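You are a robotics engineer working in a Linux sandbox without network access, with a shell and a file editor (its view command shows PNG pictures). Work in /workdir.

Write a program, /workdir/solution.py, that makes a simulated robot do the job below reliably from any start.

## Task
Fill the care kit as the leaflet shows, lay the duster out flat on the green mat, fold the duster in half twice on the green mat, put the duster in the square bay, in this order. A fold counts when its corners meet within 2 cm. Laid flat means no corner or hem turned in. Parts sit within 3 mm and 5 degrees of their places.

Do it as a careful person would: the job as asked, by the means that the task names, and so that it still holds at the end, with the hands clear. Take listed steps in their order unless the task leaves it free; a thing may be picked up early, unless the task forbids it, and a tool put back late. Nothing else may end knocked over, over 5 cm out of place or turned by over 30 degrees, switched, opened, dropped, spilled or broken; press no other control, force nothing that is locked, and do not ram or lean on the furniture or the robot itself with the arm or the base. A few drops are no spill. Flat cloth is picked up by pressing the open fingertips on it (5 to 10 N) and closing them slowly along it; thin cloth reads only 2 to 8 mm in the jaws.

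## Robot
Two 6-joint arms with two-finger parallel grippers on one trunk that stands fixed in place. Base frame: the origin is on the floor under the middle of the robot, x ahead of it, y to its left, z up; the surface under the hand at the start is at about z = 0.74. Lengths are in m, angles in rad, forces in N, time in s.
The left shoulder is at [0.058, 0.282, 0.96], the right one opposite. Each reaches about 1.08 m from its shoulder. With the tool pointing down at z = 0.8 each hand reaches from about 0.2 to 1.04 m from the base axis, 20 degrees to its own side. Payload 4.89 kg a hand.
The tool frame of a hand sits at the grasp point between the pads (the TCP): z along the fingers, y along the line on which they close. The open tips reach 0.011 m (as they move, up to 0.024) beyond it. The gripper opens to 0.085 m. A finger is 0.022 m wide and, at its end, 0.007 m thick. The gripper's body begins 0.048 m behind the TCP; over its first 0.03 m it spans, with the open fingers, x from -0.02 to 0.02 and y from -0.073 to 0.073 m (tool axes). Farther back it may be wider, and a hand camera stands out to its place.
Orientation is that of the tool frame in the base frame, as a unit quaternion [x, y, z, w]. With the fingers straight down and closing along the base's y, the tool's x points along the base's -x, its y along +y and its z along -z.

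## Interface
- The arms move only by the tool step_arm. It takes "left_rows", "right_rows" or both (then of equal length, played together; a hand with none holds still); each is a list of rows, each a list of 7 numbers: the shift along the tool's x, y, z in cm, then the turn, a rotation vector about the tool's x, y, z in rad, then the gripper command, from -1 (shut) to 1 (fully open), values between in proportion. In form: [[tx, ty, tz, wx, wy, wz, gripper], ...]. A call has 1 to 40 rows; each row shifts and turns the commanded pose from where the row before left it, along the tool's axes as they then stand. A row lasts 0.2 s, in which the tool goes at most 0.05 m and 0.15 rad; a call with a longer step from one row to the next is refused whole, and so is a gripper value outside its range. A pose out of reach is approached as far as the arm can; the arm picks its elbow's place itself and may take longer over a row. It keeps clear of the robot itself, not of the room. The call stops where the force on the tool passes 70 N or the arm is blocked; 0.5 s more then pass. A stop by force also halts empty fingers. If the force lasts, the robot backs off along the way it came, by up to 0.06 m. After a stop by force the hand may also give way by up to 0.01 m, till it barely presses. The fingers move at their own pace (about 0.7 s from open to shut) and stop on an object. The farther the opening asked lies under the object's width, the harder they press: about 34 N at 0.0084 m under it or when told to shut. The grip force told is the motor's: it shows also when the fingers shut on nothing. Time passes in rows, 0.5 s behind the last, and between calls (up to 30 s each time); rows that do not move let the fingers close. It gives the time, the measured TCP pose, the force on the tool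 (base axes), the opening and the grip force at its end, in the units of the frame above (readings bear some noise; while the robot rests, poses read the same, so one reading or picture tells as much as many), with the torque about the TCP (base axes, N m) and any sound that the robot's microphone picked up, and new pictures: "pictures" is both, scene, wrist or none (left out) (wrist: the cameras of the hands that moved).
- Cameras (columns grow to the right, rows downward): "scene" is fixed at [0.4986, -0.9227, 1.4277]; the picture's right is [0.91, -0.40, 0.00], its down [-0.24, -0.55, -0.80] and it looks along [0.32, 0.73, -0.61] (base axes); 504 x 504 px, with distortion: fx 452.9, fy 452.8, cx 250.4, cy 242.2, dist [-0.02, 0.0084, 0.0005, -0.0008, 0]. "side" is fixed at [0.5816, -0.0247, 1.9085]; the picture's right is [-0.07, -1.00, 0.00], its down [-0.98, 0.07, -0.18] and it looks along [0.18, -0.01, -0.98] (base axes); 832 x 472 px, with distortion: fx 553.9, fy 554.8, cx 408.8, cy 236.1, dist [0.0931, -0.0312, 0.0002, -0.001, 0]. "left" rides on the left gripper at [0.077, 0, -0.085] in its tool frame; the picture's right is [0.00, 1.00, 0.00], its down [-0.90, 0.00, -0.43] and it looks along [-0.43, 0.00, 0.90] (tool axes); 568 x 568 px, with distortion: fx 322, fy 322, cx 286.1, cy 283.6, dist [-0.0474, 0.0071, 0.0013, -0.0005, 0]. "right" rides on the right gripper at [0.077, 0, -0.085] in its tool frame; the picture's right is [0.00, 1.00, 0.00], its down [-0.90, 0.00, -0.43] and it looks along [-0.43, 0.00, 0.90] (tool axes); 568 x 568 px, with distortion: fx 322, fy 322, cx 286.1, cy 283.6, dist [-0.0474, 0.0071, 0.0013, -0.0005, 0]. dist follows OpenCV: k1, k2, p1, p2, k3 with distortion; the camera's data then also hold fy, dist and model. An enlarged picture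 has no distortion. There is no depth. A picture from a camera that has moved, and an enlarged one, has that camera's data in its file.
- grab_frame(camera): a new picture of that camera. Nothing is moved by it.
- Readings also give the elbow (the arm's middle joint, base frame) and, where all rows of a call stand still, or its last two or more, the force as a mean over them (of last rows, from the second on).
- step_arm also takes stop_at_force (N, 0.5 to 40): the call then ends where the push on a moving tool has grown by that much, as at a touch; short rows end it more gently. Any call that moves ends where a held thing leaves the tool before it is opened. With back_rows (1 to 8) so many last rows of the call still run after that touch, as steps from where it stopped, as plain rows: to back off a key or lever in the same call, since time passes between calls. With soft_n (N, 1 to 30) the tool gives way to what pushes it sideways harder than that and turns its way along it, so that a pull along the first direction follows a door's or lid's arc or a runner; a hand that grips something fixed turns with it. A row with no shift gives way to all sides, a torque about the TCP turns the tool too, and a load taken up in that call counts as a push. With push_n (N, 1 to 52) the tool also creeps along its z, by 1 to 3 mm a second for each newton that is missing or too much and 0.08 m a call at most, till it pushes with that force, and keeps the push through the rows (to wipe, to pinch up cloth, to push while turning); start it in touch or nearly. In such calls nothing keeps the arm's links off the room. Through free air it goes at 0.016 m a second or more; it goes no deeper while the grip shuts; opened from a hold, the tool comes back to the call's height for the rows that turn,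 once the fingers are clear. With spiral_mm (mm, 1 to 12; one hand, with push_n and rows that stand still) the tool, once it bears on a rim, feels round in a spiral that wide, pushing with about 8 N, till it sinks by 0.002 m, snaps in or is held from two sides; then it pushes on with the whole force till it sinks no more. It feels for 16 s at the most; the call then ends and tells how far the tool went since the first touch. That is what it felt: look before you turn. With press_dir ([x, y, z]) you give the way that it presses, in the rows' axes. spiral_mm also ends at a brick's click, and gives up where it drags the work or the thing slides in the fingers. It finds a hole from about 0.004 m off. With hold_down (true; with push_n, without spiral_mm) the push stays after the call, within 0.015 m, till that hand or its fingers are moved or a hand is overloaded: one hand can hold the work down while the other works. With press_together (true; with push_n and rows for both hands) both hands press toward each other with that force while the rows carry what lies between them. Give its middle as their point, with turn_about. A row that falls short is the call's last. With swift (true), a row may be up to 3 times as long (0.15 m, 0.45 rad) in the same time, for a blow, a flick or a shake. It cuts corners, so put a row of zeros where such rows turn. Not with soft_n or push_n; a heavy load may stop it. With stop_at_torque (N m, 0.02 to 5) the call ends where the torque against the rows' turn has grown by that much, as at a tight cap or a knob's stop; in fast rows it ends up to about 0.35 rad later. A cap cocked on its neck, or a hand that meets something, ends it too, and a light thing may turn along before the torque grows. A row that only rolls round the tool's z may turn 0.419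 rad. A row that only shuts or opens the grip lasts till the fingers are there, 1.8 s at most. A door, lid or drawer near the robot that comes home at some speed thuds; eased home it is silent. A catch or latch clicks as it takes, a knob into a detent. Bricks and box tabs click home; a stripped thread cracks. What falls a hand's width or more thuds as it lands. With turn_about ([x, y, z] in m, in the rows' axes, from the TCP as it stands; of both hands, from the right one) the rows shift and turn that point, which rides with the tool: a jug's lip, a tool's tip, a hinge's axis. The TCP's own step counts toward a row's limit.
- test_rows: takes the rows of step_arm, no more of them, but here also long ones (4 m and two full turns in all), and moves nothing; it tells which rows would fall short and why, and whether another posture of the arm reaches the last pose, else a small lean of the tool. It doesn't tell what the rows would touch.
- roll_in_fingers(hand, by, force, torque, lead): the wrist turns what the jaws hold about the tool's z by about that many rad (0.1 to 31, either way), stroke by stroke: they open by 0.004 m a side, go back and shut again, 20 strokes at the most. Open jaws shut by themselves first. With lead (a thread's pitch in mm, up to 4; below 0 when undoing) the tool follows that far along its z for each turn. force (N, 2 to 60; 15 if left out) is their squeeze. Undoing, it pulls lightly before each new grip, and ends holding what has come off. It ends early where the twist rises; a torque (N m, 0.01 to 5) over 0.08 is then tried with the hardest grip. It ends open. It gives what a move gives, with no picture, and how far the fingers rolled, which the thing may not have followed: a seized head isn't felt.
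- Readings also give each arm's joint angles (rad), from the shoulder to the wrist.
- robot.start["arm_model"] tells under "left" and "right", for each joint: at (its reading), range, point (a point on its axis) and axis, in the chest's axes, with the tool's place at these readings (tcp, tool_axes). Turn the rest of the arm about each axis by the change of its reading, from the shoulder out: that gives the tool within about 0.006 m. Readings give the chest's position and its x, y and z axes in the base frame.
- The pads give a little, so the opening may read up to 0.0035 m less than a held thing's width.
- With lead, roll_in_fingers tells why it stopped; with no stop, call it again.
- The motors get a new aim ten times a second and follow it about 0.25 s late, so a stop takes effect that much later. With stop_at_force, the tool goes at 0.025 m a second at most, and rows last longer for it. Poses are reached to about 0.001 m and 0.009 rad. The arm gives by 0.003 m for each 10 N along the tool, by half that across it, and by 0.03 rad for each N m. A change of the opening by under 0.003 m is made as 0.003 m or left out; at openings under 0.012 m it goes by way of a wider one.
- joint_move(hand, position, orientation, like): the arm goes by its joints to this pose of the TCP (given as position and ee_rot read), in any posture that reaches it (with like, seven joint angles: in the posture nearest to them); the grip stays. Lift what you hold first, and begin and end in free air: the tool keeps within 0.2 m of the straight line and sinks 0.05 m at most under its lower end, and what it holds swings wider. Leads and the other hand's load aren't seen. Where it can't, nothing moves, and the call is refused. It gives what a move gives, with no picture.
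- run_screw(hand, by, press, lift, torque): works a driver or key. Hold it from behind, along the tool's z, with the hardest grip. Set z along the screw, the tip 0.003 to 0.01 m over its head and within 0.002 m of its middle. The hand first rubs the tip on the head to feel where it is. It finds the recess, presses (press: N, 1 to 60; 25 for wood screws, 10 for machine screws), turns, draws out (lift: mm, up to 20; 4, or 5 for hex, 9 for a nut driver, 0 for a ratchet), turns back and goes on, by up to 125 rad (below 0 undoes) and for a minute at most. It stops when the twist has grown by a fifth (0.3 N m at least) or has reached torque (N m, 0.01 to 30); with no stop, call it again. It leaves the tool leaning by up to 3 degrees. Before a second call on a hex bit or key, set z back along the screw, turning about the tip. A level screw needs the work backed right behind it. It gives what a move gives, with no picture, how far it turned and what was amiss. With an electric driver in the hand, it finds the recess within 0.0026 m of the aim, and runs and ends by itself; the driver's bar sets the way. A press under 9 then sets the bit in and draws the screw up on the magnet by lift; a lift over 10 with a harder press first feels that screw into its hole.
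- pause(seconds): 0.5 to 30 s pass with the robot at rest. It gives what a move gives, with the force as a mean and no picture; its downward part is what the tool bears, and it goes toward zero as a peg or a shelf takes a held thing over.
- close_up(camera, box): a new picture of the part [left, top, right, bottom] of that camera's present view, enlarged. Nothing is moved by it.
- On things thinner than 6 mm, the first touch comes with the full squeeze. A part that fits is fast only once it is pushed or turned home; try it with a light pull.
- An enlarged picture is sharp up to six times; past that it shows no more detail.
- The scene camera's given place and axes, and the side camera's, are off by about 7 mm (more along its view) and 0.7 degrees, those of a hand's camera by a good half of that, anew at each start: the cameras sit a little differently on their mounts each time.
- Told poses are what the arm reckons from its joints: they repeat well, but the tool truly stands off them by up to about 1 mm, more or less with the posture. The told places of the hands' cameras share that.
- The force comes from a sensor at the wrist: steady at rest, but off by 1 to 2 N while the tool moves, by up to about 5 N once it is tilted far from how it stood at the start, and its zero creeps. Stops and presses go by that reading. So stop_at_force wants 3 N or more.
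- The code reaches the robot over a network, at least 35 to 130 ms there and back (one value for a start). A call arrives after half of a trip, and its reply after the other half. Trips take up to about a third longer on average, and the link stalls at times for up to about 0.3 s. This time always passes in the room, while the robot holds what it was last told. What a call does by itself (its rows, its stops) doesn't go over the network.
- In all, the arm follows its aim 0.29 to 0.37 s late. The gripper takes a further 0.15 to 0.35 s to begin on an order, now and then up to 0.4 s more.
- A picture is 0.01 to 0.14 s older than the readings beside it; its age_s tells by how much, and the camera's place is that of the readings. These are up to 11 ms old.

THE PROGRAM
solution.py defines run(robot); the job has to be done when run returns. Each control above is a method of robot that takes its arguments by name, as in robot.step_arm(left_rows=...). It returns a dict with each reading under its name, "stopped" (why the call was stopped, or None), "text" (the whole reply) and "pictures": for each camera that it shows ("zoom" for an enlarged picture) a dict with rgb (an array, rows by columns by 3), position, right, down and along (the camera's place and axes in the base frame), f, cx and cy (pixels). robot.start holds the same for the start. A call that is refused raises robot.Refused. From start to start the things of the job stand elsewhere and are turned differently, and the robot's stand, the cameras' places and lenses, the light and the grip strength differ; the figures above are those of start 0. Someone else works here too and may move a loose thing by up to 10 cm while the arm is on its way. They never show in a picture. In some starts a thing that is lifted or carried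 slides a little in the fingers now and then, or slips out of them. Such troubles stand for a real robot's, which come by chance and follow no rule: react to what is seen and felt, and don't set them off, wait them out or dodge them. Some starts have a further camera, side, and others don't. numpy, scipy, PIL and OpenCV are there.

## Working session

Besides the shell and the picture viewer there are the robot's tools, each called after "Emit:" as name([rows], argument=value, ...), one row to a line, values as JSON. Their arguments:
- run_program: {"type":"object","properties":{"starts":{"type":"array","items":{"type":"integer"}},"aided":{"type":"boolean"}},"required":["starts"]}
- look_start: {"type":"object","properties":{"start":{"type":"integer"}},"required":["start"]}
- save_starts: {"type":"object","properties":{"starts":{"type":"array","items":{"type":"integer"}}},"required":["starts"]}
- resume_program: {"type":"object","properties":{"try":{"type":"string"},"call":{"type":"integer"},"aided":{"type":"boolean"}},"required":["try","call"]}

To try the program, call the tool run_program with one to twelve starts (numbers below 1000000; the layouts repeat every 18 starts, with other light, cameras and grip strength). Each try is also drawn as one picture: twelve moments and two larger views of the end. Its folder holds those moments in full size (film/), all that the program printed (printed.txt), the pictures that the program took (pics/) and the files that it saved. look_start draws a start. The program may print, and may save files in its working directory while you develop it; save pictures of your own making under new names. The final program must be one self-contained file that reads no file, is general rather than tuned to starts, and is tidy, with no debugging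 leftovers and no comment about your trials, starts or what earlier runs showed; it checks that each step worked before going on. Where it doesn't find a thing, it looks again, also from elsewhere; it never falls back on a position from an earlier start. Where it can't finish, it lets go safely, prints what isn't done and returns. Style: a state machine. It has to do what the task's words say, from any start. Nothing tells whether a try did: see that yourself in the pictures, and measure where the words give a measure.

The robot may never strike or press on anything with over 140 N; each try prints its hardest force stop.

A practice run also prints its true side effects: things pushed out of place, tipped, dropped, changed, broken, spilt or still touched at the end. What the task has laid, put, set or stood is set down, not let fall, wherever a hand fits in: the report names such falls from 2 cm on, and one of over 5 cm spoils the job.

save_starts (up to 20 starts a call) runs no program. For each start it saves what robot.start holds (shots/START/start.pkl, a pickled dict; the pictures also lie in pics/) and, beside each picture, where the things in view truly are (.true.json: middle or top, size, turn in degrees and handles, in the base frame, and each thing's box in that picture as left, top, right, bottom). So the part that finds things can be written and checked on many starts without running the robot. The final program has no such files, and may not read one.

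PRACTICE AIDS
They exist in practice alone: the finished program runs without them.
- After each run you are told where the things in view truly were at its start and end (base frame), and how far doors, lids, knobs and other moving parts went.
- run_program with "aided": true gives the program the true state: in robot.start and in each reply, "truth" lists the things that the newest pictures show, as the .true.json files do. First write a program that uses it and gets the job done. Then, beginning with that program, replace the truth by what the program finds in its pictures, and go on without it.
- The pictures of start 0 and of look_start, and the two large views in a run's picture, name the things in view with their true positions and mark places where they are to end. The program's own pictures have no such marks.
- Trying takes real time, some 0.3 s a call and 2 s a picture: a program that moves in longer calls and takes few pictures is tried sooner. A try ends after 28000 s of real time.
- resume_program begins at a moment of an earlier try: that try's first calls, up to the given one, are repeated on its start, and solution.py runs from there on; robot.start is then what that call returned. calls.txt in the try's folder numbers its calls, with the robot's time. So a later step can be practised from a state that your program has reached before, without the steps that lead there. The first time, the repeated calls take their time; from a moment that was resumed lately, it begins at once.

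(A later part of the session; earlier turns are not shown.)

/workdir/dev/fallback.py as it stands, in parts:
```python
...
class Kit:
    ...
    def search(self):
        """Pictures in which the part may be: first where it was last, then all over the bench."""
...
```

```bash
cd /workdir; cat src/a_head.py | sed -n 1,88p; grep -l "insert_part" runs/*/log.txt | wc -l; grep -h "held thing left" runs/*/log.txt | grep -c -E "carry<(insert|bring)"; grep "held thing left" runs/*/log.txt | grep -E "carry<(insert|bring)" | cut -c1-150
```

```text
"""Fills the leather care kit, then spreads, folds and packs the duster.

The job is a state machine (see Job.run). Every state looks before it acts, checks its own
result and names the state that follows. All places come from the hand cameras, which are
first calibrated on the edges of the green mat.
"""
from collections import Counter, namedtuple

import cv2
import numpy as np
from scipy import ndimage
from scipy.optimize import least_squares
from scipy.spatial.transform import Rotation as Rot

HANDS = ("left", "right")
SIDE = {"left": 1.0, "right": -1.0}
UP = np.array([0.0, 0.0, 1.0])

BENCH_Z = 0.74
MAT_SIDE = 0.38
DUSTER_SIDE = 0.30


# ---------------------------------------------------------------- geometry

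def unit(v):
    v = np.asarray(v, float)
    return v / (np.linalg.norm(v, axis=-1, keepdims=True) + 1e-12)


def norm(v):
    return np.linalg.norm(v, axis=-1)


def heading(angle):
    return np.array([np.cos(angle), np.sin(angle)])


def bearing(v):
    return float(np.arctan2(v[1], v[0]))


def across(v):
    """The plane vector v turned a quarter turn to the left."""
    v = np.asarray(v, float)
    return np.stack([-v[..., 1], v[..., 0]], -1)


def wrap(angle, period=2 * np.pi):
    return (angle + period / 2) % period - period / 2


def lifted(xy, height=0.0):
    """Plane points as space points, so high over the bench."""
    xy = np.asarray(xy, float)[..., :2]
    return np.concatenate([xy, np.full(xy.shape[:-1] + (1,), BENCH_Z + height)], -1)


def placed(local, pose):
    """Points given in a thing's own plane frame, for the thing at pose (x, y, yaw)."""
    local = np.asarray(local, float)
    ahead = heading(pose[2])
    return np.asarray(pose[:2]) + local[..., :1] * ahead + local[..., 1:2] * across(ahead)


def box_outline(half_x, half_y, count, trim=0.0):
    """Points on a centred rectangle, and their outward normals."""
    run = np.linspace(-1, 1, count)[:, None]
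    points, normals = [], []
    for normal, out, along in (((1, 0), half_x, half_y), ((-1, 0), half_x, half_y),
                               ((0, 1), half_y, half_x), ((0, -1), half_y, half_x)):
        points.append(np.multiply(normal, out) + run * across(normal) * (along - trim))
        normals.append(np.tile(normal, (count, 1)))
    return np.concatenate(points), np.concatenate(normals).astype(float)


def ring(count):
    angles = np.arange(count) * 2 * np.pi / count
    return np.stack([np.cos(angles), np.sin(angles)], -1)


def gap_to_segment(point, a, b):
    share = np.clip(np.sum((point - a) * (b - a), -1) / (np.sum((b - a) ** 2) + 1e-12), 0, 1)
    return norm(point - a - np.multiply.outer(share, b - a))


class Trouble(Exception):
    """A step cannot be done."""
37
38
runs/014_start0/log.txt:   #82 t=162/283 carry<insert_part  r[0.8409, -0.2841, 0.8182] F[-0.4, -0.3, 0.3] w22.0 STOP stopped in row 16 (right hand): t
runs/014_start0/log.txt:   #98 t=181/318 carry<bring_to_stage  r[0.7654, -0.1852, 0.7956] F[0.3, -0.9, -0.4] w22.0 STOP stopped in row 7 (right hand):
runs/014_start0/log.txt:   #190 t=360/626 carry<insert_part  r[0.7418, -0.153, 0.7962] F[0.2, -0.4, 0.0] w22.0 STOP stopped in row 5 (right hand): the
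runs/014_start3/log.txt:   #106 t=196/351 carry<insert_part  r[0.7432, -0.0699, 0.7956] F[0.2, 0.2, 0.6] w22.1 STOP stopped in row 6 (right hand): the
runs/014_start90/log.txt:   #135 t=235/395 carry<insert_part  r[0.7504, -0.167, 0.7962] F[0.1, -0.4, 0.1] w22.1 STOP stopped in row 6 (right hand): th
runs/015_start0/log.txt:   #44 t=83/90 carry<insert_part  r[0.7597, -0.174, 0.7961] F[-0.1, -0.1, 0.0] w22.0 STOP stopped in row 7 (right hand): the h
runs/015_start0/log.txt:   #127 t=274/356 carry<insert_part  r[0.7656, -0.1684, 0.7905] F[0.8, -0.5, -0.1] w42.8 STOP stopped in row 7 (right hand): t
runs/015_start0/log.txt:   #219 t=458/580 carry<insert_part  r[0.7947, -0.1962, 0.7895] F[0.3, -0.4, -0.3] w45.6 STOP stopped in row 9 (right hand): t
runs/015_start0/log.txt:   #237 t=491/620 carry<bring_to_stage  r[0.8188, -0.2541, 0.7926] F[0.5, -0.5, 0.8] w43.6 STOP stopped in row 10 (right hand)
runs/015_start3/log.txt:   #186 t=353/437 carry<bring_to_stage  r[0.7481, -0.0381, 0.7902] F[0.8, 0.1, 1.3] w44.8 STOP stopped in row 17 (right hand):
runs/015_start72/log.txt:   #44 t=83/95 carry<insert_part  r[0.8075, -0.232, 0.7962] F[0.1, 1.2, -0.7] w22.5 STOP stopped in row 11 (right hand): the 
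runs/015_start72/log.txt:   #130 t=242/301 carry<insert_part  r[0.7757, -0.181, 0.7893] F[0.2, 0.4, -0.8] w45.2 STOP stopped in row 7 (right hand): th
runs/015_start72/log.txt:   #148 t=277/351 carry<bring_to_stage  r[0.6983, -0.1094, 0.7907] F[0.0, 0.4, -0.5] w44.7 STOP stopped in row 21 (right hand
runs/015_start72/log.txt:   #202 t=382/499 carry<insert_part  r[0.7556, -0.1621, 0.7899] F[-0.3, 1.4, 0.0] w45.5 STOP stopped in row 6 (right hand): t
runs/015_start90/log.txt:   #44 t=87/106 carry<insert_part  r[0.8741, -0.3972, 0.8138] F[-0.1, -0.2, 0.6] w22.1 STOP stopped in row 23 (right hand): t
runs/015_start90/log.txt:   #146 t=278/350 carry<insert_part  r[0.8298, -0.2271, 0.7907] F[-0.1, 0.8, 0.5] w45.1 STOP stopped in row 12 (right hand): 
runs/015_start90/log.txt:   #219 t=422/539 carry<insert_part  r[0.7388, -0.1548, 0.7894] F[1.1, 0.3, 0.9] w45.1 STOP stopped in row 5 (right hand): th
runs/015_start90/log.txt:   #275 t=537/660 carry<bring_to_stage  r[0.7582, -0.1605, 0.7887] F[0.8, -0.3, 1.2] w42.7 STOP stopped in row 17 (right hand
runs/016_start0/log.txt:   #44 t=87/139 carry<insert_part  r[0.8218, -0.3007, 0.8192] F[0.1, -0.3, -0.3] w22.0 STOP stopped in row 16 (right hand): th
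runs/016_start3/log.txt:   #44 t=82/112 carry<insert_part  r[0.7258, -0.0262, 0.7961] F[-0.1, -0.1, 0.1] w22.1 STOP stopped in row 5 (right hand): the
runs/016_start3/log.txt:   #60 t=110/150 carry<insert_part  r[0.7844, -0.0867, 0.7962] F[0.0, -0.3, 0.5] w22.1 STOP stopped in row 11 (right hand): th
runs/016_start3/log.txt:   #100 t=173/255 carry<bring_to_stage  l[0.7107, 0.1032, 0.7911] F[0.0, -0.2, 0.1] w42.2 STOP stopped in row 10 (left hand): 
runs/016_start90/log.txt:   #26 t=46/76 carry<bring_to_stage  l[0.6453, 0.1947, 0.7959] F[0.2, 0.4, -0.3] w22.3 STOP stopped in row 8 (left hand): the
runs/016_start90/log.txt:   #133 t=218/339 carry<bring_to_stage  l[0.6574, 0.2121, 0.796] F[0.3, 0.3, -0.1] w22.3 STOP stopped in row 5 (left hand): t
runs/017_start0/log.txt:   #44 t=84/125 carry<insert_part  r[0.7962, -0.2171, 0.796] F[0.0, -0.1, 0.4] w22.0 STOP stopped in row 11 (right hand): the 
runs/017_start35/log.txt:   #26 t=50/66 carry<bring_to_stage  l[0.7099, 0.1451, 0.7957] F[0.0, 0.7, 0.3] w22.4 STOP stopped in row 23 (left hand): the
runs/017_start35/log.txt:   #38 t=72/98 carry<bring_to_stage  l[0.7094, 0.1597, 0.7957] F[0.4, 0.5, 0.5] w22.4 STOP stopped in row 5 (left hand): the 
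runs/017_start38/log.txt:   #44 t=86/111 carry<insert_part  r[0.7661, -0.1225, 0.7962] F[-1.0, 0.9, 2.1] w22.4 STOP stopped in row 8 (right hand): the
runs/017_start58/log.txt:   #26 t=49/69 carry<bring_to_stage  l[0.687, -0.0607, 0.797] F[0.2, -0.4, 0.4] w22.4 STOP stopped in row 29 (left hand): the
runs/017_start58/log.txt:   #147 t=280/321 carry<insert_part  r[0.8226, -0.2203, 0.7894] F[-0.6, 0.4, -0.6] w45.2 STOP stopped in row 12 (right hand):
runs/017_start58/log.txt:   #201 t=380/450 carry<insert_part  r[0.7384, -0.1424, 0.7892] F[0.0, 0.3, -0.6] w45.2 STOP stopped in row 5 (right hand): t
runs/017_start58/log.txt:   #314 t=603/804 carry<bring_to_stage  r[0.7714, -0.1759, 0.7899] F[0.2, -0.5, 0.7] w45.2 STOP stopped in row 17 (right hand
runs/060_start100/log.txt:   #129 t=264/444 carry<insert_part  r[0.7658, -0.3318, 0.8203] F[-0.5, -0.5, 0.5] w14.4 STOP stopped in row 16 (right hand)
runs/060_start101/log.txt:   #63 t=121/196 carry<bring_to_stage  l[0.6946, -0.0562, 0.7903] F[1.4, -0.6, 0.1] w44.7 STOP stopped in row 11 (left hand)
runs/060_start103/log.txt:   #66 t=126/214 carry<bring_to_stage  l[0.6932, 0.0203, 0.7907] F[-0.3, 0.0, 0.6] w45.6 STOP stopped in row 6 (left hand): 
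runs/060_start96/log.txt:   #26 t=53/89 carry<bring_to_stage  l[0.7236, 0.0577, 0.7955] F[0.4, 0.2, 0.5] w22.4 STOP stopped in row 28 (left hand): the
runs/060_start98/log.txt:   #124 t=246/391 carry<insert_part  r[0.725, -0.1928, 0.7995] F[-0.4, 0.0, 0.0] w14.4 STOP stopped in row 7 (right hand): th
runs/060_start98/log.txt:   #176 t=363/549 carry<insert_part  r[0.885, -0.4559, 0.8157] F[-0.8, 0.0, -0.3] w23.0 STOP stopped in row 33 (right hand): 
```

```bash
cd /workdir; cat src/c_parts.py src/m_arms.py src/n_station.py; sed -n '/#16[6-9] /,/#18[0-9] /p' runs/060_start98/log.txt | cut -c1-220 | head -40
```

```text
# ---------------------------------------------------------------- the parts of the kit

# Colours as limits (weights, low, high) on a pixel's tone less the bench's tone.
PAINTS = {
    "beech": ((RED + 0.25 * BLUE + 0.05 * LIGHT, 0.032, 0.13), (BLUE, -0.22, 0.14), (LIGHT, -0.7, 0.6)),
    "shaded beech": ((RED, 0.02, 0.18), (BLUE, -0.28, -0.09), (LIGHT, -1.4, -0.3)),
    "lid": ((RED, -1.6, -0.33), (BLUE - 0.2 * RED, 0.24, 0.36)),
    "steel": ((RED, -0.36, -0.14), (BLUE, 0.26, 0.52), (LIGHT, -0.45, 1.2)),
    "amber": ((RED, 0.2, 0.6), (BLUE, -0.9, -0.1), (LIGHT, -1.4, -0.15)),
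    "label": ((RED, -0.18, -0.05), (BLUE, 0.12, 0.32), (LIGHT, -0.6, 0.7)),
    "black": ((RED, -0.28, -0.05), (BLUE, 0.22, 0.52), (LIGHT, -2.2, -0.65)),
    "felt": ((RED, -0.18, -0.04), (BLUE, 0.06, 0.3), (LIGHT, -0.9, 0.5)),
    "rosewood": ((RED + 0.3 * BLUE, 0.09, 0.55), (BLUE, -0.14, 0.42), (LIGHT, -1.8, -0.55)),
}


def likeness(view, paint):
    """For each pixel, from 0 to 1, how much of it shows the paint."""
    if paint not in view.likeness:
        within = [(view.tone @ weights > low) & (view.tone @ weights < high)
                  for weights, low, high in PAINTS[paint]]
        view.likeness[paint] = cv2.GaussianBlur(np.all(within, 0).astype(np.float32), (0, 0), 0.8)
    return view.likeness[paint]


def lathed(paints, *profile):
    """Surface samples of a turned shape, its profile given as (radius, height) from below."""
    points, facets = [], []
    for a, b in zip(np.array(profile[:-1]), np.array(profile[1:])):
        count = int(np.ceil(norm(b - a) / 0.0025))
        for share in (np.arange(count) + 0.5) / count:
            radius, height = a + share * (b - a)
            around = ring(int(radius * 2000) + 6)
            slope = (b - a) * 2 * np.pi * radius / count / len(around)
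            points.append(np.column_stack([radius * around, np.full(len(around), height)]))
            facets.append(np.column_stack([slope[1] * around, np.full(len(around), -slope[0])]))
    return paints, np.concatenate(points), np.concatenate(facets)


def block(paints, half, height, faces):
    """Surface samples of a box whose middle is so high: of its faces across the given axes."""
    points, facets = [], []
    for axis in faces:
        counts = np.where(np.arange(3) == axis, 1, np.ceil(np.divide(half, 0.00125))).astype(int)
        grid = (np.indices(counts).reshape(3, -1).T + 0.5) / counts * 2 - 1
        for normal in (np.eye(3)[axis], -np.eye(3)[axis])[:1 + (axis < 2)]:
            points.append((grid + normal) * half + height * UP)
            facets.append(np.tile(normal * 4 * np.prod(half) / half[axis] / len(grid), (len(grid), 1)))
    return paints, np.concatenate(points), np.concatenate(facets)


class Part:
    """Size, grasp height of the fingertips, pocket (in the tray's frame) and looks of a part."""

    def __init__(self, name, length, width, height, tips, pocket, skin):
        self.name, self.length, self.width, self.height = name, length, width, height
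        self.tips, self.pocket, self.skin = tips, np.array(pocket), skin
        self.round = length == width


PARTS = (
    Part("brush", 0.076, 0.032, 0.032, 0.0165, (0.1032, 0.0086),
         [block(["beech"], (0.037, 0.015, 0.007), 0.0245, (2,)),
          block(["beech", "shaded beech"], (0.0375, 0.0155, 0.006), 0.0235, (0, 1))]),
    Part("tin", 0.055, 0.055, 0.026, 0.0145, (0.1032, 0.0657),
         [lathed(["lid"], (0.0205, 0.026), (0.0, 0.026)),
          lathed(["steel"], (0.0275, 0.022), (0.0265, 0.0255), (0.0245, 0.026))]),
    Part("slicker", 0.024, 0.024, 0.062, 0.019, (0.1032, -0.0794),
         [lathed(["rosewood"], (0.0, 0.0), (0.012, 0.0), (0.012, 0.058), (0.009, 0.062), (0.0, 0.062))]),
    Part("bottle", 0.034, 0.034, 0.078, 0.019, (0.1032, -0.0375),
         [lathed(["amber", "label"], (0.0, 0.0), (0.017, 0.0), (0.017, 0.046)),
          lathed(["amber", "black"], (0.017, 0.046), (0.017, 0.052), (0.012, 0.059)),
          lathed(["black"], (0.0105, 0.061), (0.0105, 0.078), (0.0, 0.078))]),
)


def match_part(part, views, poses, floor, lying):
    """For each pose (x, y, yaw): the area in pixels that fits the part's looks, and the whole area."""
    fitting, whole = np.zeros((2, len(poses)))
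    turns = Rot.from_euler("z", poses[:, 2:]) * Rot.from_euler("y", np.pi / 2 * lying)
    turns = turns.as_matrix().transpose(0, 2, 1)
    middles = lifted(poses, floor + (part.width if lying else part.height) / 2)[:, None]
    for paints, points, facets in part.skin:
        points, facets = middles + (points - part.height / 2 * UP) @ turns, facets @ turns
        for view in views:
            rays = view.place - points
            area = np.maximum(np.sum(facets * rays, -1), 0) / norm(rays) ** 3 * view.focal[0] ** 2
            area *= view.sees(points) & (points[..., 2] > BENCH_Z + INSERT_HEIGHT * (floor > 0))
            uv = view.pixels(points)
            fitting += np.sum(area * np.max([view.at(uv, likeness(view, p)) for p in paints], 0), -1)
            whole += area.sum(-1)
    return fitting, whole


def fit_part(part, views, start, floor=0.0, lying=False):
    """Climbs from the place start to the pose that fits best. Gives (pose, fitting area, share)."""
    turnable = lying or not part.round
    poses = np.array([[*start, yaw] for yaw in np.arange(0, 2 * np.pi, 0.4 if turnable else 7)])
    moves = np.vstack([np.zeros(3), np.pad(ring(6), ((0, 0), (0, 1)))] + [(0, 0, 25), (0, 0, -25)] * turnable)
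    step = 0.008
    for count in range(40):
        fitting, whole = match_part(part, views, poses, floor, lying)
        best = np.argmax(2 * fitting - whole)
        pose, area, share = poses[best], fitting[best], fitting[best] / (whole[best] + 1e-9)
        if count and best == 0:
            step /= 2
        if step < 0.0002:
            break
        poses = pose + step * moves
    return pose, area, share


def spot_part(part, view, region):
    """Rough places, best first, where the picture shows the part's main paint within the plan region."""
    points = lifted(region.xy, part.height * 0.8)
    paint = part.skin[0][0][0]
    votes = view.at(view.pixels(points), likeness(view, paint)) * view.sees(points)
    votes = ndimage.gaussian_filter(votes, 0.3 * part.width / region.cell, mode="constant")
    peaks = (votes == ndimage.maximum_filter(votes, int(0.05 / region.cell))) & (votes > 0.2)
    return region.xy[peaks][np.argsort(-votes[peaks])][:4]


# ---------------------------------------------------------------- moving the hands

OPEN, SHUT = 0.085, 0.0
TRAVEL, CARRY, CREEP = 0.22, 0.09, 0.02
CLEAR = 0.135
MOST_ROLL = 2.95
ARM_FOOT = {hand: np.array([0.06, 0.42 * SIDE[hand]]) for hand in HANDS}

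# A waypoint. What is None stays as it is; gap is the opening asked from its first row on.
Aim = namedtuple("Aim", "place turn gap speed rows", defaults=(None, None, None, TRAVEL, 1))


def tool(yaw=0.0):
    """Fingers down and turned by yaw."""
    return Rot.from_euler("z", yaw) * Rot.from_quat([0, 1, 0, 0])


def leaning(toward):
    """The turn that makes upright fingers point toward this plane vector, by its length in rad."""
    return Rot.from_rotvec([toward[1], -toward[0], 0])


def tip_reach(gap):
    """How far the fingertips stand beyond the TCP at this opening."""
    return np.interp(gap, (0.03, 0.045, 0.06, OPEN), (0.0245, 0.023, 0.0195, 0.0105))


def yaw_of(turn):
    return bearing(-turn.apply((1, 0, 0)))


def stretch_of(hand, xy):
    return norm(np.asarray(xy)[..., :2] - ARM_FOOT[hand])


def arm_bearing(hand, xy):
    """The way in which the arm points when its hand is upright over xy."""
    return bearing(np.asarray(xy)[:2] - ARM_FOOT[hand]) + SIDE[hand] * np.arcsin(0.133 / stretch_of(hand, xy))


def roll_of(hand, xy, yaw):
    """How far the wrist is rolled for this yaw over xy."""
    return wrap(yaw - arm_bearing(hand, xy))


def unwound(hand, xy, yaw):
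    """The same yaw, within the one full turn through which the wrist can roll."""
    return arm_bearing(hand, xy) + roll_of(hand, xy, yaw)


def room_between(places):
    """How far the two arms stay apart, seen from above, with the hands upright at these places."""
    lines = []
    for hand, xy in zip(HANDS, places):
        way = heading(arm_bearing(hand, xy))
        wrist = xy - 0.1 * way
        forearm = wrist + SIDE[hand] * 0.133 * across(way)
        lines.append(np.vstack([np.linspace(xy, wrist, 4), np.linspace(wrist, forearm, 5),
                                np.linspace(forearm, forearm - 0.4 * way, 12)]))
    return norm(lines[0][:, None] - lines[1]).min()


class Arms:
    """Plays waypoints given in the base frame, and keeps the latest readings."""

    def __init__(self, robot):
        self.robot = robot
        self.reading = robot.start
        self.gap = dict.fromkeys(HANDS, OPEN)

    def place(self, hand):
        return np.array(self.reading[hand + "_position"], float)

    def turn(self, hand):
        return Rot.from_quat(self.reading[hand + "_ee_rot"])

    def width(self, hand):
        return self.reading[hand + "_gripper_width"]

    def force(self, hand):
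        return np.array(self.reading[hand + "_wrist_force"], float)

    def reached(self, hand, aim):
        return norm(self.place(hand) - aim.place) < 0.02

    def rows(self, paths):
        """The rows of step_arm for each hand's list of aims; the lists are played together."""
        at = {hand: (self.place(hand), self.turn(hand)) for hand in paths}
        rows = {hand: [] for hand in paths}
        for aims in zip(*paths.values()):
            legs, count = {}, 1
            for hand, aim in zip(paths, aims):
                place, turn = at[hand]
                at[hand] = (place if aim.place is None else np.asarray(aim.place, float),
                            turn if aim.turn is None else aim.turn)
                self.gap[hand] = self.gap[hand] if aim.gap is None else aim.gap
                shift, twist = at[hand][0] - place, (turn.inv() * at[hand][1]).as_rotvec()
                legs[hand] = turn, shift, twist
                count = max(count, aim.rows, int(np.ceil(max(norm(shift) / aim.speed * 5, norm(twist) / 0.14))))
            for hand, (turn, shift, twist) in legs.items():
                grip = np.clip(2 * self.gap[hand] / OPEN - 1, -1, 1)
                for row in range(count):
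                    step = (turn * Rot.from_rotvec(twist * row / count)).inv().apply(shift * 100 / count)
                    rows[hand].append([float(v) for v in (*step, *(twist / count), grip)])
        return rows

    def together(self, paths, **options):
        """Moves the hands. Tells whether all rows were played."""
        rows = self.rows(paths)
        for first in range(0, max(map(len, rows.values())), 40):
            part = {hand + "_rows": rows[hand][first:first + 40] for hand in rows}
            self.reading = self.robot.step_arm(**part, **options)
            if self.reading["stopped"]:
                return False
        return True

    def move(self, hand, *aims, **options):
        return self.together({hand: aims}, **options)

    def approach(self, hand, place, turn=None, gap=None):
        """Aims that lead a hand to a place over the top of all that stands on the bench."""
        here, level = self.place(hand), BENCH_Z + CLEAR
        first, last = (np.append(end[:2], max(end[2], level)) for end in (here, place))
        turn = self.turn(hand) if turn is None else turn
        halfway = tool((unwound(hand, here, yaw_of(self.turn(hand))) + unwound(hand, place, yaw_of(turn))) / 2)
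        return [Aim(first), Aim((first + last) / 2, halfway, gap), Aim(last, turn), Aim(place)]

    def settle(self, hand, place, turn, tolerance):
        """Corrects the hand's pose until the readings agree with it."""
        for _ in range(5):
            if norm((self.place(hand) - place)[:2]) < tolerance and (self.turn(hand).inv() * turn).magnitude() < 0.006:
                break
            if not self.move(hand, Aim(place, turn), Aim()):
                break


# ---------------------------------------------------------------- looking round the bench

class Station:
    """The hands with their cameras, and the place of the mat that all else is reckoned from."""

    def __init__(self, robot):
        self.robot = robot
        self.arms = Arms(robot)
        self.mount = dict.fromkeys(HANDS)
        self.bench = dict.fromkeys(HANDS)
        self.mat = self.edge = None

    def on_mat(self, ahead, left):
        return placed((ahead, left), self.mat)

    def snap(self, hand):
        picture = self.robot.grab_frame(camera=hand)["pictures"][hand]
        return View(picture, mount=self.mount[hand], bench=self.bench[hand])

    def look(self, hand, xy, height, yaw=0.0):
        """A picture from the open hand held so high over xy, or as near to that as it reaches."""
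        out = np.asarray(xy, float) - ARM_FOOT[hand]
        out *= min(1.0, np.interp(height, (0.13, 0.33, 0.41), (0.89, 0.835, 0.785)) / norm(out))
        place = lifted(ARM_FOOT[hand] + out, height)
        self.make_room(hand, place)
        self.arms.move(hand, *self.arms.approach(hand, place, tool(yaw), OPEN), Aim())
        return self.snap(hand)

    def rest_place(self, hand):
        side = 0.0 if self.mat is None else self.mat[1]
        return np.array([0.62, side + 0.40 * SIDE[hand], BENCH_Z + 0.24])

    def rest(self, *hands):
        self.arms.together({h: self.arms.approach(h, self.rest_place(h), tool()) for h in hands})

    def make_room(self, hand, place):
        """Takes the other hand out of the way of a hand that is to go to place."""
        other = HANDS[hand == "left"]
        if (place[1] - self.arms.place(other)[1]) * SIDE[hand] < 0.33:
            self.rest(other)

    def find_mat(self):
        pictures = self.robot.start["pictures"]
        views = [View(picture, on_hand=name in HANDS) for name, picture in pictures.items()]
        for hand, side in (("right", -0.15), ("left", 0.15), ("right", -0.45), ("left", 0.45)):
            self.mat = spot_mat(views)
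            if self.mat is not None:
                return
            views.append(self.look(hand, (0.7, side), 0.3))
        raise Trouble("the green mat is not to be seen")

    def calibrate(self, hand):
        """Finds how the hand's camera sits, from three views of the mat's edges."""
        side, views = SIDE[hand], []
        for shift in (0.0, 0.04):
            for ahead, left, height, yaw in ((-0.04, 0.06, 0.30, 0.0), (-0.05, 0.10, 0.26, -1.57),
                                             (-0.09, 0.14, 0.15, 0.7)):
                views.append(self.look(hand, self.on_mat(ahead - shift, side * left), height + shift, side * yaw))
            fit = fit_mat(views, self.mat)
            edge = None if fit is None else fit_bench_edge(views, fit[0])
            if edge is not None:
                (self.mat, self.mount[hand]), self.edge = fit, edge
                self.bench[hand] = bench_tone(views, self.mat)
                return
        raise Trouble("the %s camera does not show the edges of the mat" % hand)
   #166 t=336/512 look<measure_tray<insert_part  r[0.8839, -0.4558, 0.8731] F[-0.4, 0.3, -0.4] w85.0 
   #167 pic right tin[0.884, -0.354, 0.758] brush[0.884, -0.409, 0.761] bottle[0.7, -0.108, 0.779] slicker[0.884, -0.498, 0.776] tray[0.781, -0.419, 0.751]
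fit_tray(V,[0.7805, -0.4188, 0.0003],(bottle)) -> [0.7808, -0.4188, 0.0001]
   #168 t=339/517 grasp<insert_part  r[0.7022, -0.1084, 0.8493] F[-0.7, 0.0, 0.4] w56.6 
   #169 pic right tin[0.884, -0.354, 0.758] brush[0.884, -0.409, 0.761] bottle[0.7, -0.108, 0.779] slicker[0.884, -0.498, 0.776] tray[0.781, -0.419, 0.751]
   #170 t=343/524 grasp<insert_part {'stop_at_force': 4} r[0.7005, -0.1084, 0.7831] F[-0.4, 0.2, 0.2] w56.6 
   #171 t=345/526 grasp<insert_part  r[0.7004, -0.1084, 0.7831] F[-0.3, -0.1, 0.0] w33.1 
grasp(right,[0.7017, -0.1085, 0.0],0,7.102e-05,0.034) -> True
   #172 t=347/528 let_go<insert_part  r[0.7009, -0.1092, 0.85] F[-0.4, -0.3, -0.8] w56.6 
   #173 t=350/532 grasp<insert_part  r[0.7007, -0.1089, 0.8499] F[-0.5, -0.4, -0.2] w56.6 
   #174 t=354/536 grasp<insert_part {'stop_at_force': 4} r[0.7006, -0.1088, 0.7838] F[-0.2, -0.3, -0.1] w56.6 
   #175 t=356/538 grasp<insert_part  r[0.7006, -0.1087, 0.7839] F[0.3, -0.2, 0.2] w33.1 
grasp(right,[0.7009, -0.1092, 0.85],0,1.571,0.034) -> True
   #176 t=363/549 carry<insert_part  r[0.885, -0.4559, 0.8157] F[-0.8, 0.0, -0.3] w23.0 STOP stopped in row 33 (right hand): the held thing left the tool; the commanded pose is now th
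   #177 t=366/551 let_go<lost<carry  r[0.8851, -0.4558, 0.8748] F[-0.2, -0.4, -0.4] w55.4 
carry(right,0,[0.884, -0.4563],R) -> False
insert_part() -> find_part
   #178 t=370/556 look<search<find_part  r[0.8544, -0.456, 0.9598] F[0.2, -0.4, -0.7] w85.0 
   #179 pic right tin[0.911, -0.351, 0.758] brush[0.913, -0.407, 0.761] bottle[0.838, -0.482, 0.762] TILT90 slicker[0.917, -0.496, 0.776] tray[0.811, -0.42, 0.751]
   #180 t=372/559 look<inspect  r[0.8382, -0.4459, 0.8752] F[-0.1, -0.3, 0.1] w85.0 
```

```bash
cd /workdir; sed -n '/#12[2-3] /,/#13[2-9] /p' runs/060_start98/log.txt | cut -c1-200 | head -20; echo; sed -n '/#12[7-8] /,/#16[2-9] /p' runs/060_start100/log.txt | cut -c1-200 | head -64; grep -A4 "#124 " runs/060_start98/calls.txt | head; grep -n "^124\|^176" runs/060_start98/calls.txt | cut -c1-400
```

```text
   #122 t=242/387 grasp<insert_part {'stop_at_force': 4} r[0.7041, -0.1067, 0.7843] F[-0.1, -0.5, 0.1] w46.4 
   #123 t=244/389 grasp<insert_part  r[0.704, -0.1067, 0.7843] F[-0.4, -0.5, 0.2] w23.8 
grasp(right,[0.7037, -0.1067, 0.8333],0,1.57,0.024) -> True
   #124 t=246/391 carry<insert_part  r[0.725, -0.1928, 0.7995] F[-0.4, 0.0, 0.0] w14.4 STOP stopped in row 7 (right hand): the held thing left the tool; the commanded pose is now the
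   #125 t=249/393 let_go<lost<carry  r[0.725, -0.1927, 0.8752] F[-0.3, 0.1, -0.8] w45.6 
carry(right,0,[0.8838, -0.4983],R) -> False
insert_part() -> find_part
   #126 t=252/396 look<search<find_part  r[0.6948, -0.1929, 0.9599] F[0.0, -0.1, -0.5] w85.0 
   #127 pic right tin[0.884, -0.354, 0.758] brush[0.884, -0.409, 0.761] bottle[0.708, 0.154, 0.779] slicker[0.715, -0.136, 0.771] tray[0.781, -0.419, 0.751]
   #128 t=255/400 look<inspect  r[0.7441, -0.137, 0.875] F[-0.6, -0.7, -0.2] w85.0 
   #129 pic right tin[0.884, -0.354, 0.758] brush[0.884, -0.409, 0.761] bottle[0.708, 0.154, 0.779] slicker[0.715, -0.136, 0.771] tray[0.781, -0.419, 0.751]
inspect(slicker,[0.715, -0.1369, 0.0],V) -> ([0.715, -0.1365, 0.0],0,False)
find_part() -> insert_part
   #130 t=259/404 look<measure_tray<insert_part  r[0.8845, -0.4984, 0.8757] F[-0.5, 0.2, -0.2] w85.0 
   #131 pic right tin[0.884, -0.354, 0.758] brush[0.884, -0.409, 0.761] bottle[0.708, 0.154, 0.779] slicker[0.715, -0.136, 0.771] tray[0.781, -0.419, 0.751]
fit_tray(V,[0.7807, -0.4188, -0.0007],(slicker,bottle)) -> [0.7807, -0.4189, -0.0008]
   #132 t=262/409 grasp<insert_part  r[0.7146, -0.136, 0.8335] F[-0.4, 0.1, 0.0] w46.4 

   #127 t=258/436 grasp<insert_part {'stop_at_force': 4} r[0.6989, -0.1079, 0.7831] F[0.7, -1.0, 0.5] w46.4 
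   #128 t=260/439 grasp<insert_part  r[0.6989, -0.1079, 0.7831] F[0.5, -1.2, 0.7] w23.6 
grasp(right,[0.6987, -0.1081, 0.8348],0,1.579,0.024) -> True
   #129 t=264/444 carry<insert_part  r[0.7658, -0.3318, 0.8203] F[-0.5, -0.5, 0.5] w14.4 STOP stopped in row 16 (right hand): the held thing left the tool; the commanded pose is now th
   #130 t=266/446 let_go<lost<carry  r[0.7655, -0.3317, 0.8748] F[0.3, -0.3, -0.1] w45.2 
carry(right,0,[0.8845, -0.4962],R) -> False
insert_part() -> find_part
   #131 t=270/450 look<search<find_part  r[0.7367, -0.3318, 0.9604] F[0.1, -0.8, 0.8] w85.1 
   #132 pic right tin[0.883, -0.352, 0.758] brush[0.884, -0.41, 0.761] bottle[0.825, 0.404, 0.779] slicker[0.754, -0.18, 0.752] TILT90 tray[0.78, -0.419, 0.751]
   #133 t=272/454 look<search<find_part  l[0.697, 0.2198, 1.0398] F[-0.5, 0.2, 0.7] w85.1 
   #134 pic left tin[0.883, -0.352, 0.758] brush[0.884, -0.41, 0.761] bottle[0.825, 0.404, 0.779] slicker[0.754, -0.18, 0.752] TILT90 tray[0.78, -0.419, 0.751]
   #135 t=275/459 look<search<find_part  r[0.7287, -0.2602, 1.041] F[0.5, -1.5, 0.4] w85.1 
   #136 pic right tin[0.883, -0.352, 0.758] brush[0.884, -0.41, 0.761] bottle[0.825, 0.404, 0.779] slicker[0.754, -0.18, 0.752] TILT90 tray[0.78, -0.419, 0.751]
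   #137 t=278/463 look<inspect  r[0.783, -0.1797, 0.8744] F[0.8, -1.5, 1.2] w85.1 
   #138 pic right tin[0.883, -0.352, 0.758] brush[0.884, -0.41, 0.761] bottle[0.825, 0.404, 0.779] slicker[0.754, -0.18, 0.752] TILT90 tray[0.78, -0.419, 0.751]
inspect(slicker,[0.7529, -0.1796, 2.8375],V) -> ([0.7552, -0.1792, 5.9875],0,True)
find_part() -> stand_part_up
   #139 t=280/466 rest<stand_part_up  l[0.6202, 0.2901, 0.9794] F[-0.1, 0.1, 0.4] w85.1 
   #140 t=286/470 stand_part_up  r[0.7647, -0.1812, 0.8189] F[-0.8, -1.8, 0.9] w46.4 
   #141 t=289/475 stand_part_up {'stop_at_force': 4} r[0.7656, -0.1827, 0.7707] F[-0.5, -1.8, 1.8] w46.4 
   #142 t=291/477 stand_part_up  r[0.7657, -0.1826, 0.7708] F[-0.4, -1.5, 1.9] w23.9 
   #143 t=296/487 stand_part_up  r[0.6795, -0.1007, 0.7985] F[-0.2, 1.8, 2.2] w23.9 
   #144 t=299/492 stand_part_up {'stop_at_force': 3} r[0.6803, -0.101, 0.782] F[0.6, 1.1, 2.7] w23.9 STOP stopped in row 11 (right hand): the force on the tool changed by as much as was asked; the
   #145 t=302/495 stand_part_up  r[0.6384, -0.0865, 0.8036] F[0.8, 1.6, 1.0] w45.6 
   #146 t=304/498 let_go<lost<stand_part_up  r[0.6385, -0.086, 0.8751] F[0.5, 1.3, -0.3] w45.6 
stand_part_up() -> find_part
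   #147 t=310/505 look<search<find_part  r[0.6079, -0.0863, 0.9592] F[0.6, 0.0, 0.5] w85.1 
   #148 pic right tin[0.883, -0.352, 0.758] brush[0.884, -0.41, 0.761] bottle[0.825, 0.404, 0.779] slicker[0.699, -0.107, 0.771] TILT180 tray[0.78, -0.419, 0.751]
   #149 t=312/509 look<inspect  r[0.7304, -0.1058, 0.8749] F[0.4, -1.1, 0.6] w85.1 
   #150 pic right tin[0.883, -0.352, 0.758] brush[0.884, -0.41, 0.761] bottle[0.825, 0.404, 0.779] slicker[0.699, -0.107, 0.771] TILT180 tray[0.78, -0.419, 0.751]
inspect(slicker,[0.7001, -0.1059, 0.0],V) -> ([0.6993, -0.1059, 0.0],0,False)
find_part() -> insert_part
   #151 t=316/514 look<measure_tray<insert_part  r[0.8841, -0.4964, 0.8748] F[0.6, -0.9, 0.1] w85.1 
   #152 pic right tin[0.883, -0.352, 0.758] brush[0.884, -0.41, 0.761] bottle[0.825, 0.404, 0.779] slicker[0.699, -0.107, 0.771] TILT180 tray[0.78, -0.419, 0.751]
fit_tray(V,[0.7806, -0.4177, 0.0083],(slicker,bottle)) -> [0.7807, -0.4177, 0.0073]
   #153 t=319/520 grasp<insert_part  r[0.6982, -0.106, 0.8359] F[0.6, 0.1, 1.3] w46.4 
   #154 pic right tin[0.883, -0.352, 0.758] brush[0.884, -0.41, 0.761] bottle[0.825, 0.404, 0.779] slicker[0.699, -0.107, 0.771] TILT180 tray[0.78, -0.419, 0.751]
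   #155 t=323/525 grasp<insert_part {'stop_at_force': 4} r[0.7002, -0.1061, 0.7842] F[0.5, -0.4, 0.8] w46.4 
   #156 t=324/527 grasp<insert_part  r[0.7002, -0.1062, 0.7842] F[0.4, -0.6, 0.9] w23.9 
grasp(right,[0.6993, -0.1059, 0.0],0,0.007299,0.024) -> True
   #157 t=326/530 let_go<insert_part  r[0.7001, -0.1061, 0.8345] F[0.7, 0.2, 0.1] w46.4 
   #158 t=330/533 grasp<insert_part  r[0.7, -0.1061, 0.8347] F[0.1, -0.6, 0.7] w46.4 
   #159 t=333/536 grasp<insert_part {'stop_at_force': 4} r[0.7, -0.106, 0.7842] F[0.5, -0.3, 0.7] w46.4 
   #160 t=335/540 grasp<insert_part  r[0.7, -0.1061, 0.7841] F[0.5, -0.5, 0.9] w23.9 
grasp(right,[0.7001, -0.1061, 0.8345],0,1.578,0.024) -> True
   #161 t=341/554 carry<insert_part  r[0.885, -0.4956, 0.8156] F[0.0, 0.1, 0.2] w23.9 
carry(right,0,[0.8845, -0.4964],R) -> True
   #162 t=343/557 seat<insert_part {'stop_at_force': 3} r[0.8849, -0.4968, 0.806] F[0.3, -1.0, 0.9] w23.9 
124:124 245.8 s step_arm
176:176 363.4 s step_arm
```

```bash
cd /workdir; cat dev/fs.py; python3 dev/fs.py 300 5 060:97:13,14,15,16 060:106:10,11,12 060:102:6,7,8 060:99:11,12 060:103:19,20 060:107:9
```

```text
exec(open('/workdir/dev/lib.py').read())
# fs.py H crop run:start:n ...
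H=int(sys.argv[1]); cols=int(sys.argv[2]); ims=[]
for a in sys.argv[3:]:
    r,s,ns=a.split(':')
    for n in ns.split(','):
        im=cv2.imread('/workdir/runs/%s_start%s/s%02d.png'%(r,s,int(n)))[:,:,::-1].copy()
        L=[l for l in open('/workdir/runs/%s_start%s/log.txt'%(r,s)) if l.startswith('SHAPE %s '%n)][-1]
        a=float(re.search(r'area ([\d.]+)',L).group(1)); h,w=im.shape[:2]
        k=115 if a<0.33 else 185
        im=np.ascontiguousarray(im[h//2-k:h//2+k,w//2-k:w//2+k]); im=cv2.resize(im,(H,H),interpolation=cv2.INTER_CUBIC); cv2.putText(im,'%s.%s'%(s,n),(4,16),0,0.55,(255,255,255),2); ims.append(im)
tile(ims,cols,H=H)
```

View /workdir/dev/m.png

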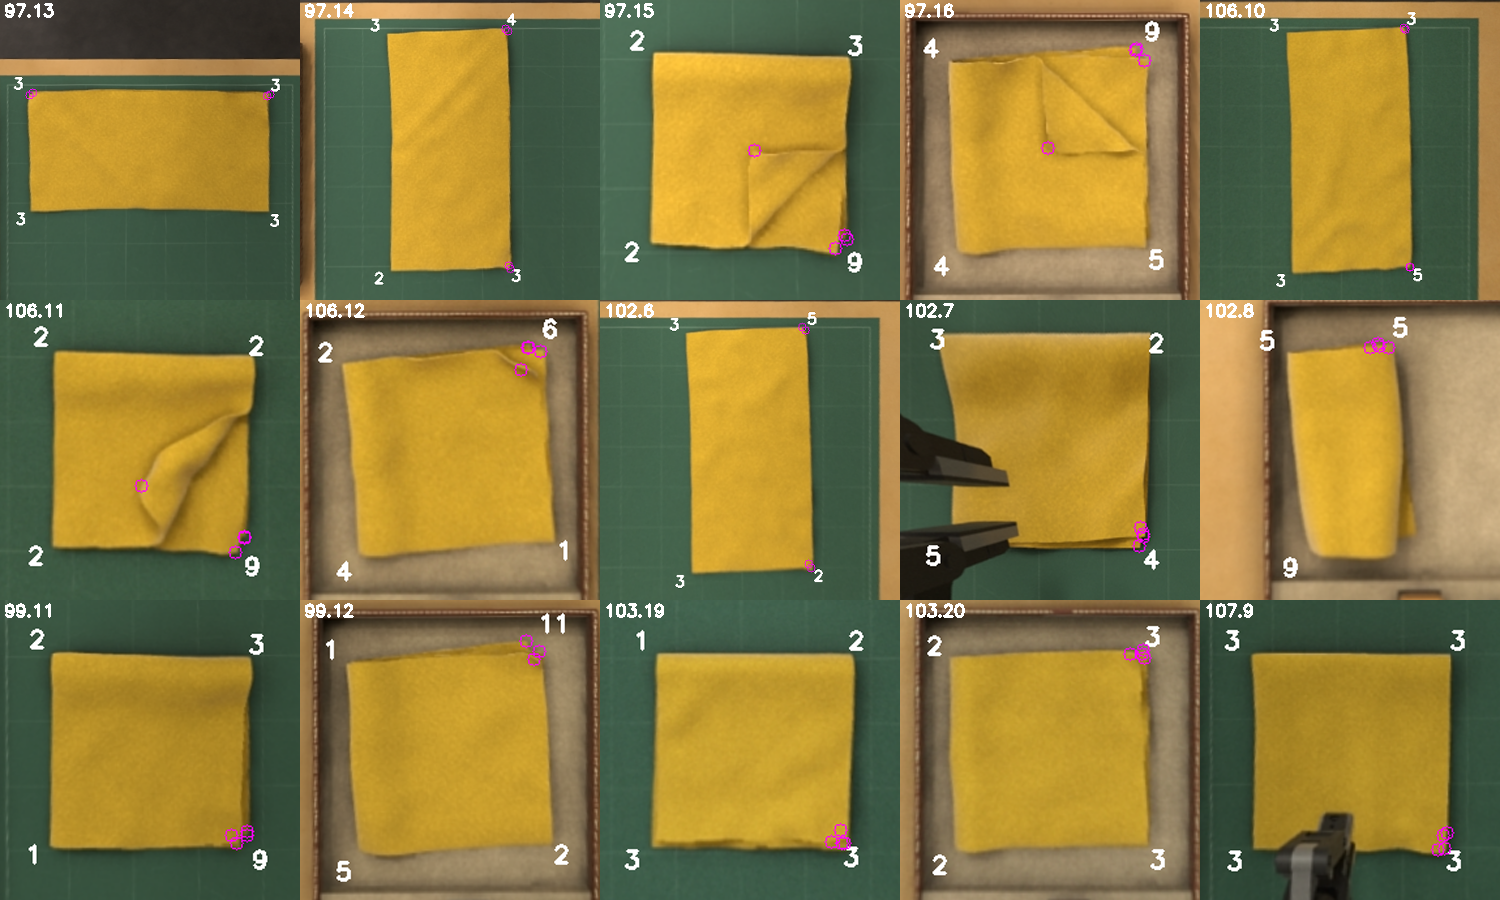

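```bash
cd /workdir; cat > dev/offs.py <<'E'
import re,sys,glob,ast
import numpy as np
for d in sorted(glob.glob('/workdir/runs/%s_*'%sys.argv[1]),key=lambda d:int(d.split('start')[1])):
    L=open(d+'/log.txt').read().split('\n'); strip=None; last=None; rows=[]
    for l in L:
        if l.startswith('SHAPE'):
            K=np.array(ast.literal_eval(l.split('corners')[1].strip())); box=re.search(r'box (\[.*?\]) \[([\d.]+), ([\d.]+)\] flaw (\d+)',l)
            if len(K): last=(K,ast.literal_eval(box.group(1)),box.group(2),box.group(3),box.group(4),l.split()[1])
        if l.startswith('turn_strip'): strip=last
        if strip and re.match(r'check_packet|check_bay',l) and last is not strip:
            K0=strip[0]; far=np.argsort(-K0[:,0])[:2]; near=np.argsort(K0[:,0])[:2]
            K=last[0]; a=last[1][2]+(np.pi/2 if 'bay' in l else 0); R=np.array([[np.cos(a),np.sin(a)],[-np.sin(a),np.cos(a)]])
            P=np.column_stack([(K[:,:2]-K[far,:2].mean(0))@R.T,K[:,2]-.741])*1000
            print(d.split('start')[1],last[5],l[6:9],'strip',strip[2],strip[3],'box',last[2],last[3],'flaw',last[4],'far',*[P[i].round().astype(int).tolist() for i in far],'near',*[P[i].round().astype(int).tolist() for i in near],'shift',(P[near,:2].mean(0)).round(), l.split('->')[1])
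E
python3 dev/offs.py 060; sed -n '/^check_packet/,$p' runs/060_start102/log.txt | cut -c1-200 | head -40
```

```text
97 15 pac strip 294.0 147.0 box 146.0 149.0 flaw 2 far [1, 1, 3] [-1, -1, 5] near [9, -8, 18] [-65, -72, 6] shift [-28. -40.]  pack
97 16 bay strip 294.0 147.0 box 150.0 149.0 flaw 3 far [1, 0, 7] [-1, 0, 9] near [6, -9, 20] [-71, -73, 10] shift [-32. -41.]  check_all
99 11 pac strip 296.0 148.0 box 146.0 152.0 flaw 2 far [1, 0, 0] [-1, 0, 2] near [8, -8, 10] [2, -12, 17] shift [  5. -10.]  pack
99 12 bay strip 296.0 148.0 box 153.0 150.0 flaw 4 far [0, 0, 5] [0, 0, 7] near [9, -9, 16] [5, -14, 23] shift [  7. -12.]  check_all
100 7 pac strip 294.0 146.0 box 147.0 145.0 flaw 2 far [1, 1, 0] [-1, -1, 2] near [11, -2, 8] [6, -2, 8] shift [ 8. -2.]  pack
100 8 bay strip 294.0 146.0 box 149.0 150.0 flaw 2 far [1, 1, 5] [-1, -1, 7] near [8, -2, 12] [4, -2, 13] shift [ 6. -2.]  check_all
101 8 pac strip 299.0 147.0 box 147.0 148.0 flaw 2 far [-2, 0, 0] [2, 0, 5] near [8, -7, 9] [7, -3, 6] shift [ 7. -5.]  pack
101 9 bay strip 299.0 147.0 box 151.0 152.0 flaw 2 far [-3, 0, 5] [3, 0, 9] near [5, -4, 15] [7, -2, 10] shift [ 6. -3.]  check_all
102 7 pac strip 298.0 148.0 box 148.0 148.0 flaw 2 far [2, 1, 2] [-2, -1, 3] near [12, -2, 2] [4, 1, 6] shift [ 8. -0.]  pack
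102 8 bay strip 298.0 148.0 box 161.0 81.0 flaw 4 far [3, 1, 7] [-3, -1, 8] near [11, -3, 7] [4, -1, 11] shift [ 7. -2.]  start_over
103 19 pac strip 296.0 148.0 box 148.0 147.0 flaw 2 far [0, 4, 0] [0, -4, 12] near [0, 6, 13] [-10, 3, 20] shift [-5.  4.]  pack
103 20 bay strip 296.0 148.0 box 150.0 150.0 flaw 3 far [-1, 2, 5] [1, -2, 13] near [0, 4, 15] [-10, 2, 23] shift [-5.  3.]  check_all
104 8 pac strip 297.0 147.0 box 149.0 149.0 flaw 2 far [1, -1, 1] [-1, 1, 0] near [4, 1, 15] [5, -4, 2] shift [ 5. -1.]  pack
104 9 bay strip 297.0 147.0 box 151.0 152.0 flaw 2 far [0, -1, 6] [0, 1, 5] near [0, 4, 16] [2, 1, 7] shift [1. 2.]  check_all
105 17 pac strip 295.0 148.0 box 148.0 146.0 flaw 2 far [0, 1, 5] [0, -1, 9] near [1, -7, 11] [6, -4, 11] shift [ 3. -5.]  pack
105 18 bay strip 295.0 148.0 box 150.0 151.0 flaw 2 far [0, 1, 8] [0, -1, 14] near [3, -9, 15] [4, -3, 15] shift [ 3. -6.]  check_all
106 11 pac strip 297.0 147.0 box 148.0 147.0 flaw 2 far [0, 0, 0] [0, 0, 4] near [12, -7, 5] [-37, -80, 4] shift [-13. -43.]  pack
106 12 bay strip 297.0 147.0 box 150.0 151.0 flaw 2 far [0, 0, 5] [0, 0, 8] near [9, -4, 9] [-7, -16, 34] shift [  1. -10.]  check_all
107 9 pac strip 297.0 147.0 box 150.0 150.0 flaw 2 far [1, -1, 4] [-1, 1, 1] near [11, 0, 9] [12, -5, 8] shift [12. -3.]  pack
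107 10 bay strip 297.0 147.0 box 151.0 153.0 flaw 2 far [0, -2, 9] [0, 2, 6] near [7, 0, 16] [7, -3, 15] shift [ 7. -1.]  check_all
check_packet() -> pack
   #316 pic left tin[0.884, -0.303, 0.758] brush[0.884, -0.359, 0.761] bottle[0.884, -0.405, 0.784] slicker[0.884, -0.447, 0.776] tray[0.78, -0.369, 0.751]
ZOOM 102 packet [[0.799, 0.041, 0.743], [0.801, 0.041, 0.747], [0.808, 0.038, 0.743], [0.794, 0.039, 0.744]]
   #318 t=680/1310 look<view_pockets<pack  r[0.8858, -0.3835, 0.8846] F[-1.2, 0.1, 0.9] w85.1 
   #319 pic right tin[0.884, -0.303, 0.758] brush[0.884, -0.359, 0.761] bottle[0.884, -0.405, 0.784] slicker[0.884, -0.447, 0.776] tray[0.78, -0.369, 0.751]
fit_tray(V,[0.7806, -0.3683, 0.0049],()) -> [0.7805, -0.3686, 0.0038]
   #320 t=684/1315 rest<feed_into_jaws<pack  l[0.619, 0.3418, 0.9799] F[0.2, 0.1, -0.3] w85.1 
   #321 t=689/1321 hover<feed_into_jaws<pack  r[0.5291, -0.0313, 0.7586] F[-3.0, 0.6, 0.6] w35.5 
   #322 t=690/1323 feed_into_jaws<pack {'stop_at_force': 4} r[0.5512, -0.0299, 0.756] F[-3.6, 0.8, 0.6] w35.5 
   #323 t=696/1329 hover<slide<feed_into_jaws  l[0.7317, -0.0304, 0.7816] F[0.1, -0.4, -0.1] w80.3 
   #324 t=698/1335 slide<feed_into_jaws<pack {'stop_at_force': 3} l[0.7341, -0.0287, 0.7572] F[-0.6, -0.1, 1.3] w80.3 STOP stopped in row 8 (left hand): the force on the tool changed by as much as was
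   #325 t=703/1353 slide<feed_into_jaws<pack {'push_n': 4} l[0.6164, -0.0306, 0.7569] F[1.7, -0.1, 3.8] w80.6 
   #326 t=704/1360 slide<feed_into_jaws<pack  l[0.6154, -0.0309, 0.8149] F[0.1, 0.4, -0.7] w80.3 
   #327 t=707/1375 feed_into_jaws<pack  r[0.5499, -0.0303, 0.7444] F[-2.5, 0.5, 0.1] w12.8 
   #328 t=712/1404 rest<feed_into_jaws<pack  l[0.6204, 0.3411, 0.9807] F[-0.2, -0.2, -0.4] w80.3 
feed_into_jaws() -> True
   #329 t=721/1456 follow<pack  r[0.7386, -0.4248, 0.7796] F[-0.4, -0.5, 1.4] w12.2 
   #330 t=722/1463 slip_off<pack  r[0.7385, -0.4247, 0.7796] F[0.0, -0.7, 1.3] w16.3 
   #331 t=725/1477 slip_off<pack  r[0.7381, -0.4273, 0.8605] F[-0.2, 0.2, 0.5] w16.0 
pack() -> check_bay
   #332 t=727/1487 look<look_at<find  r[0.739, -0.3892, 1.0692] F[-0.6, 0.3, 0.8] w85.1 
   #333 pic right tin[0.884, -0.303, 0.758] brush[0.884, -0.359, 0.761] bottle[0.884, -0.405, 0.784] slicker[0.884, -0.447, 0.776] tray[0.78, -0.369, 0.751]
SHAPE 8  area 0.147 open 0.15 top 0.785 box [0.7485, -0.4106, 0.1158] [161.0, 81.0] flaw 4 cuts [5, 9, 5] D [5, 14, 7, 8, 9, 8] corners [[0.665, -0.39, 0.748], [0.667, -0.389, 0.752], [0.668, -0.382, 
check_bay() -> start_over
   #334 t=729/1490 rest<withdraw  l[0.6202, 0.3404, 0.9797] F[-0.4, 0.1, 0.0] w80.3 r[0.6196, -0.4583, 0.9799] F[0.0, 0.3, 0.8] w85.1 
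```

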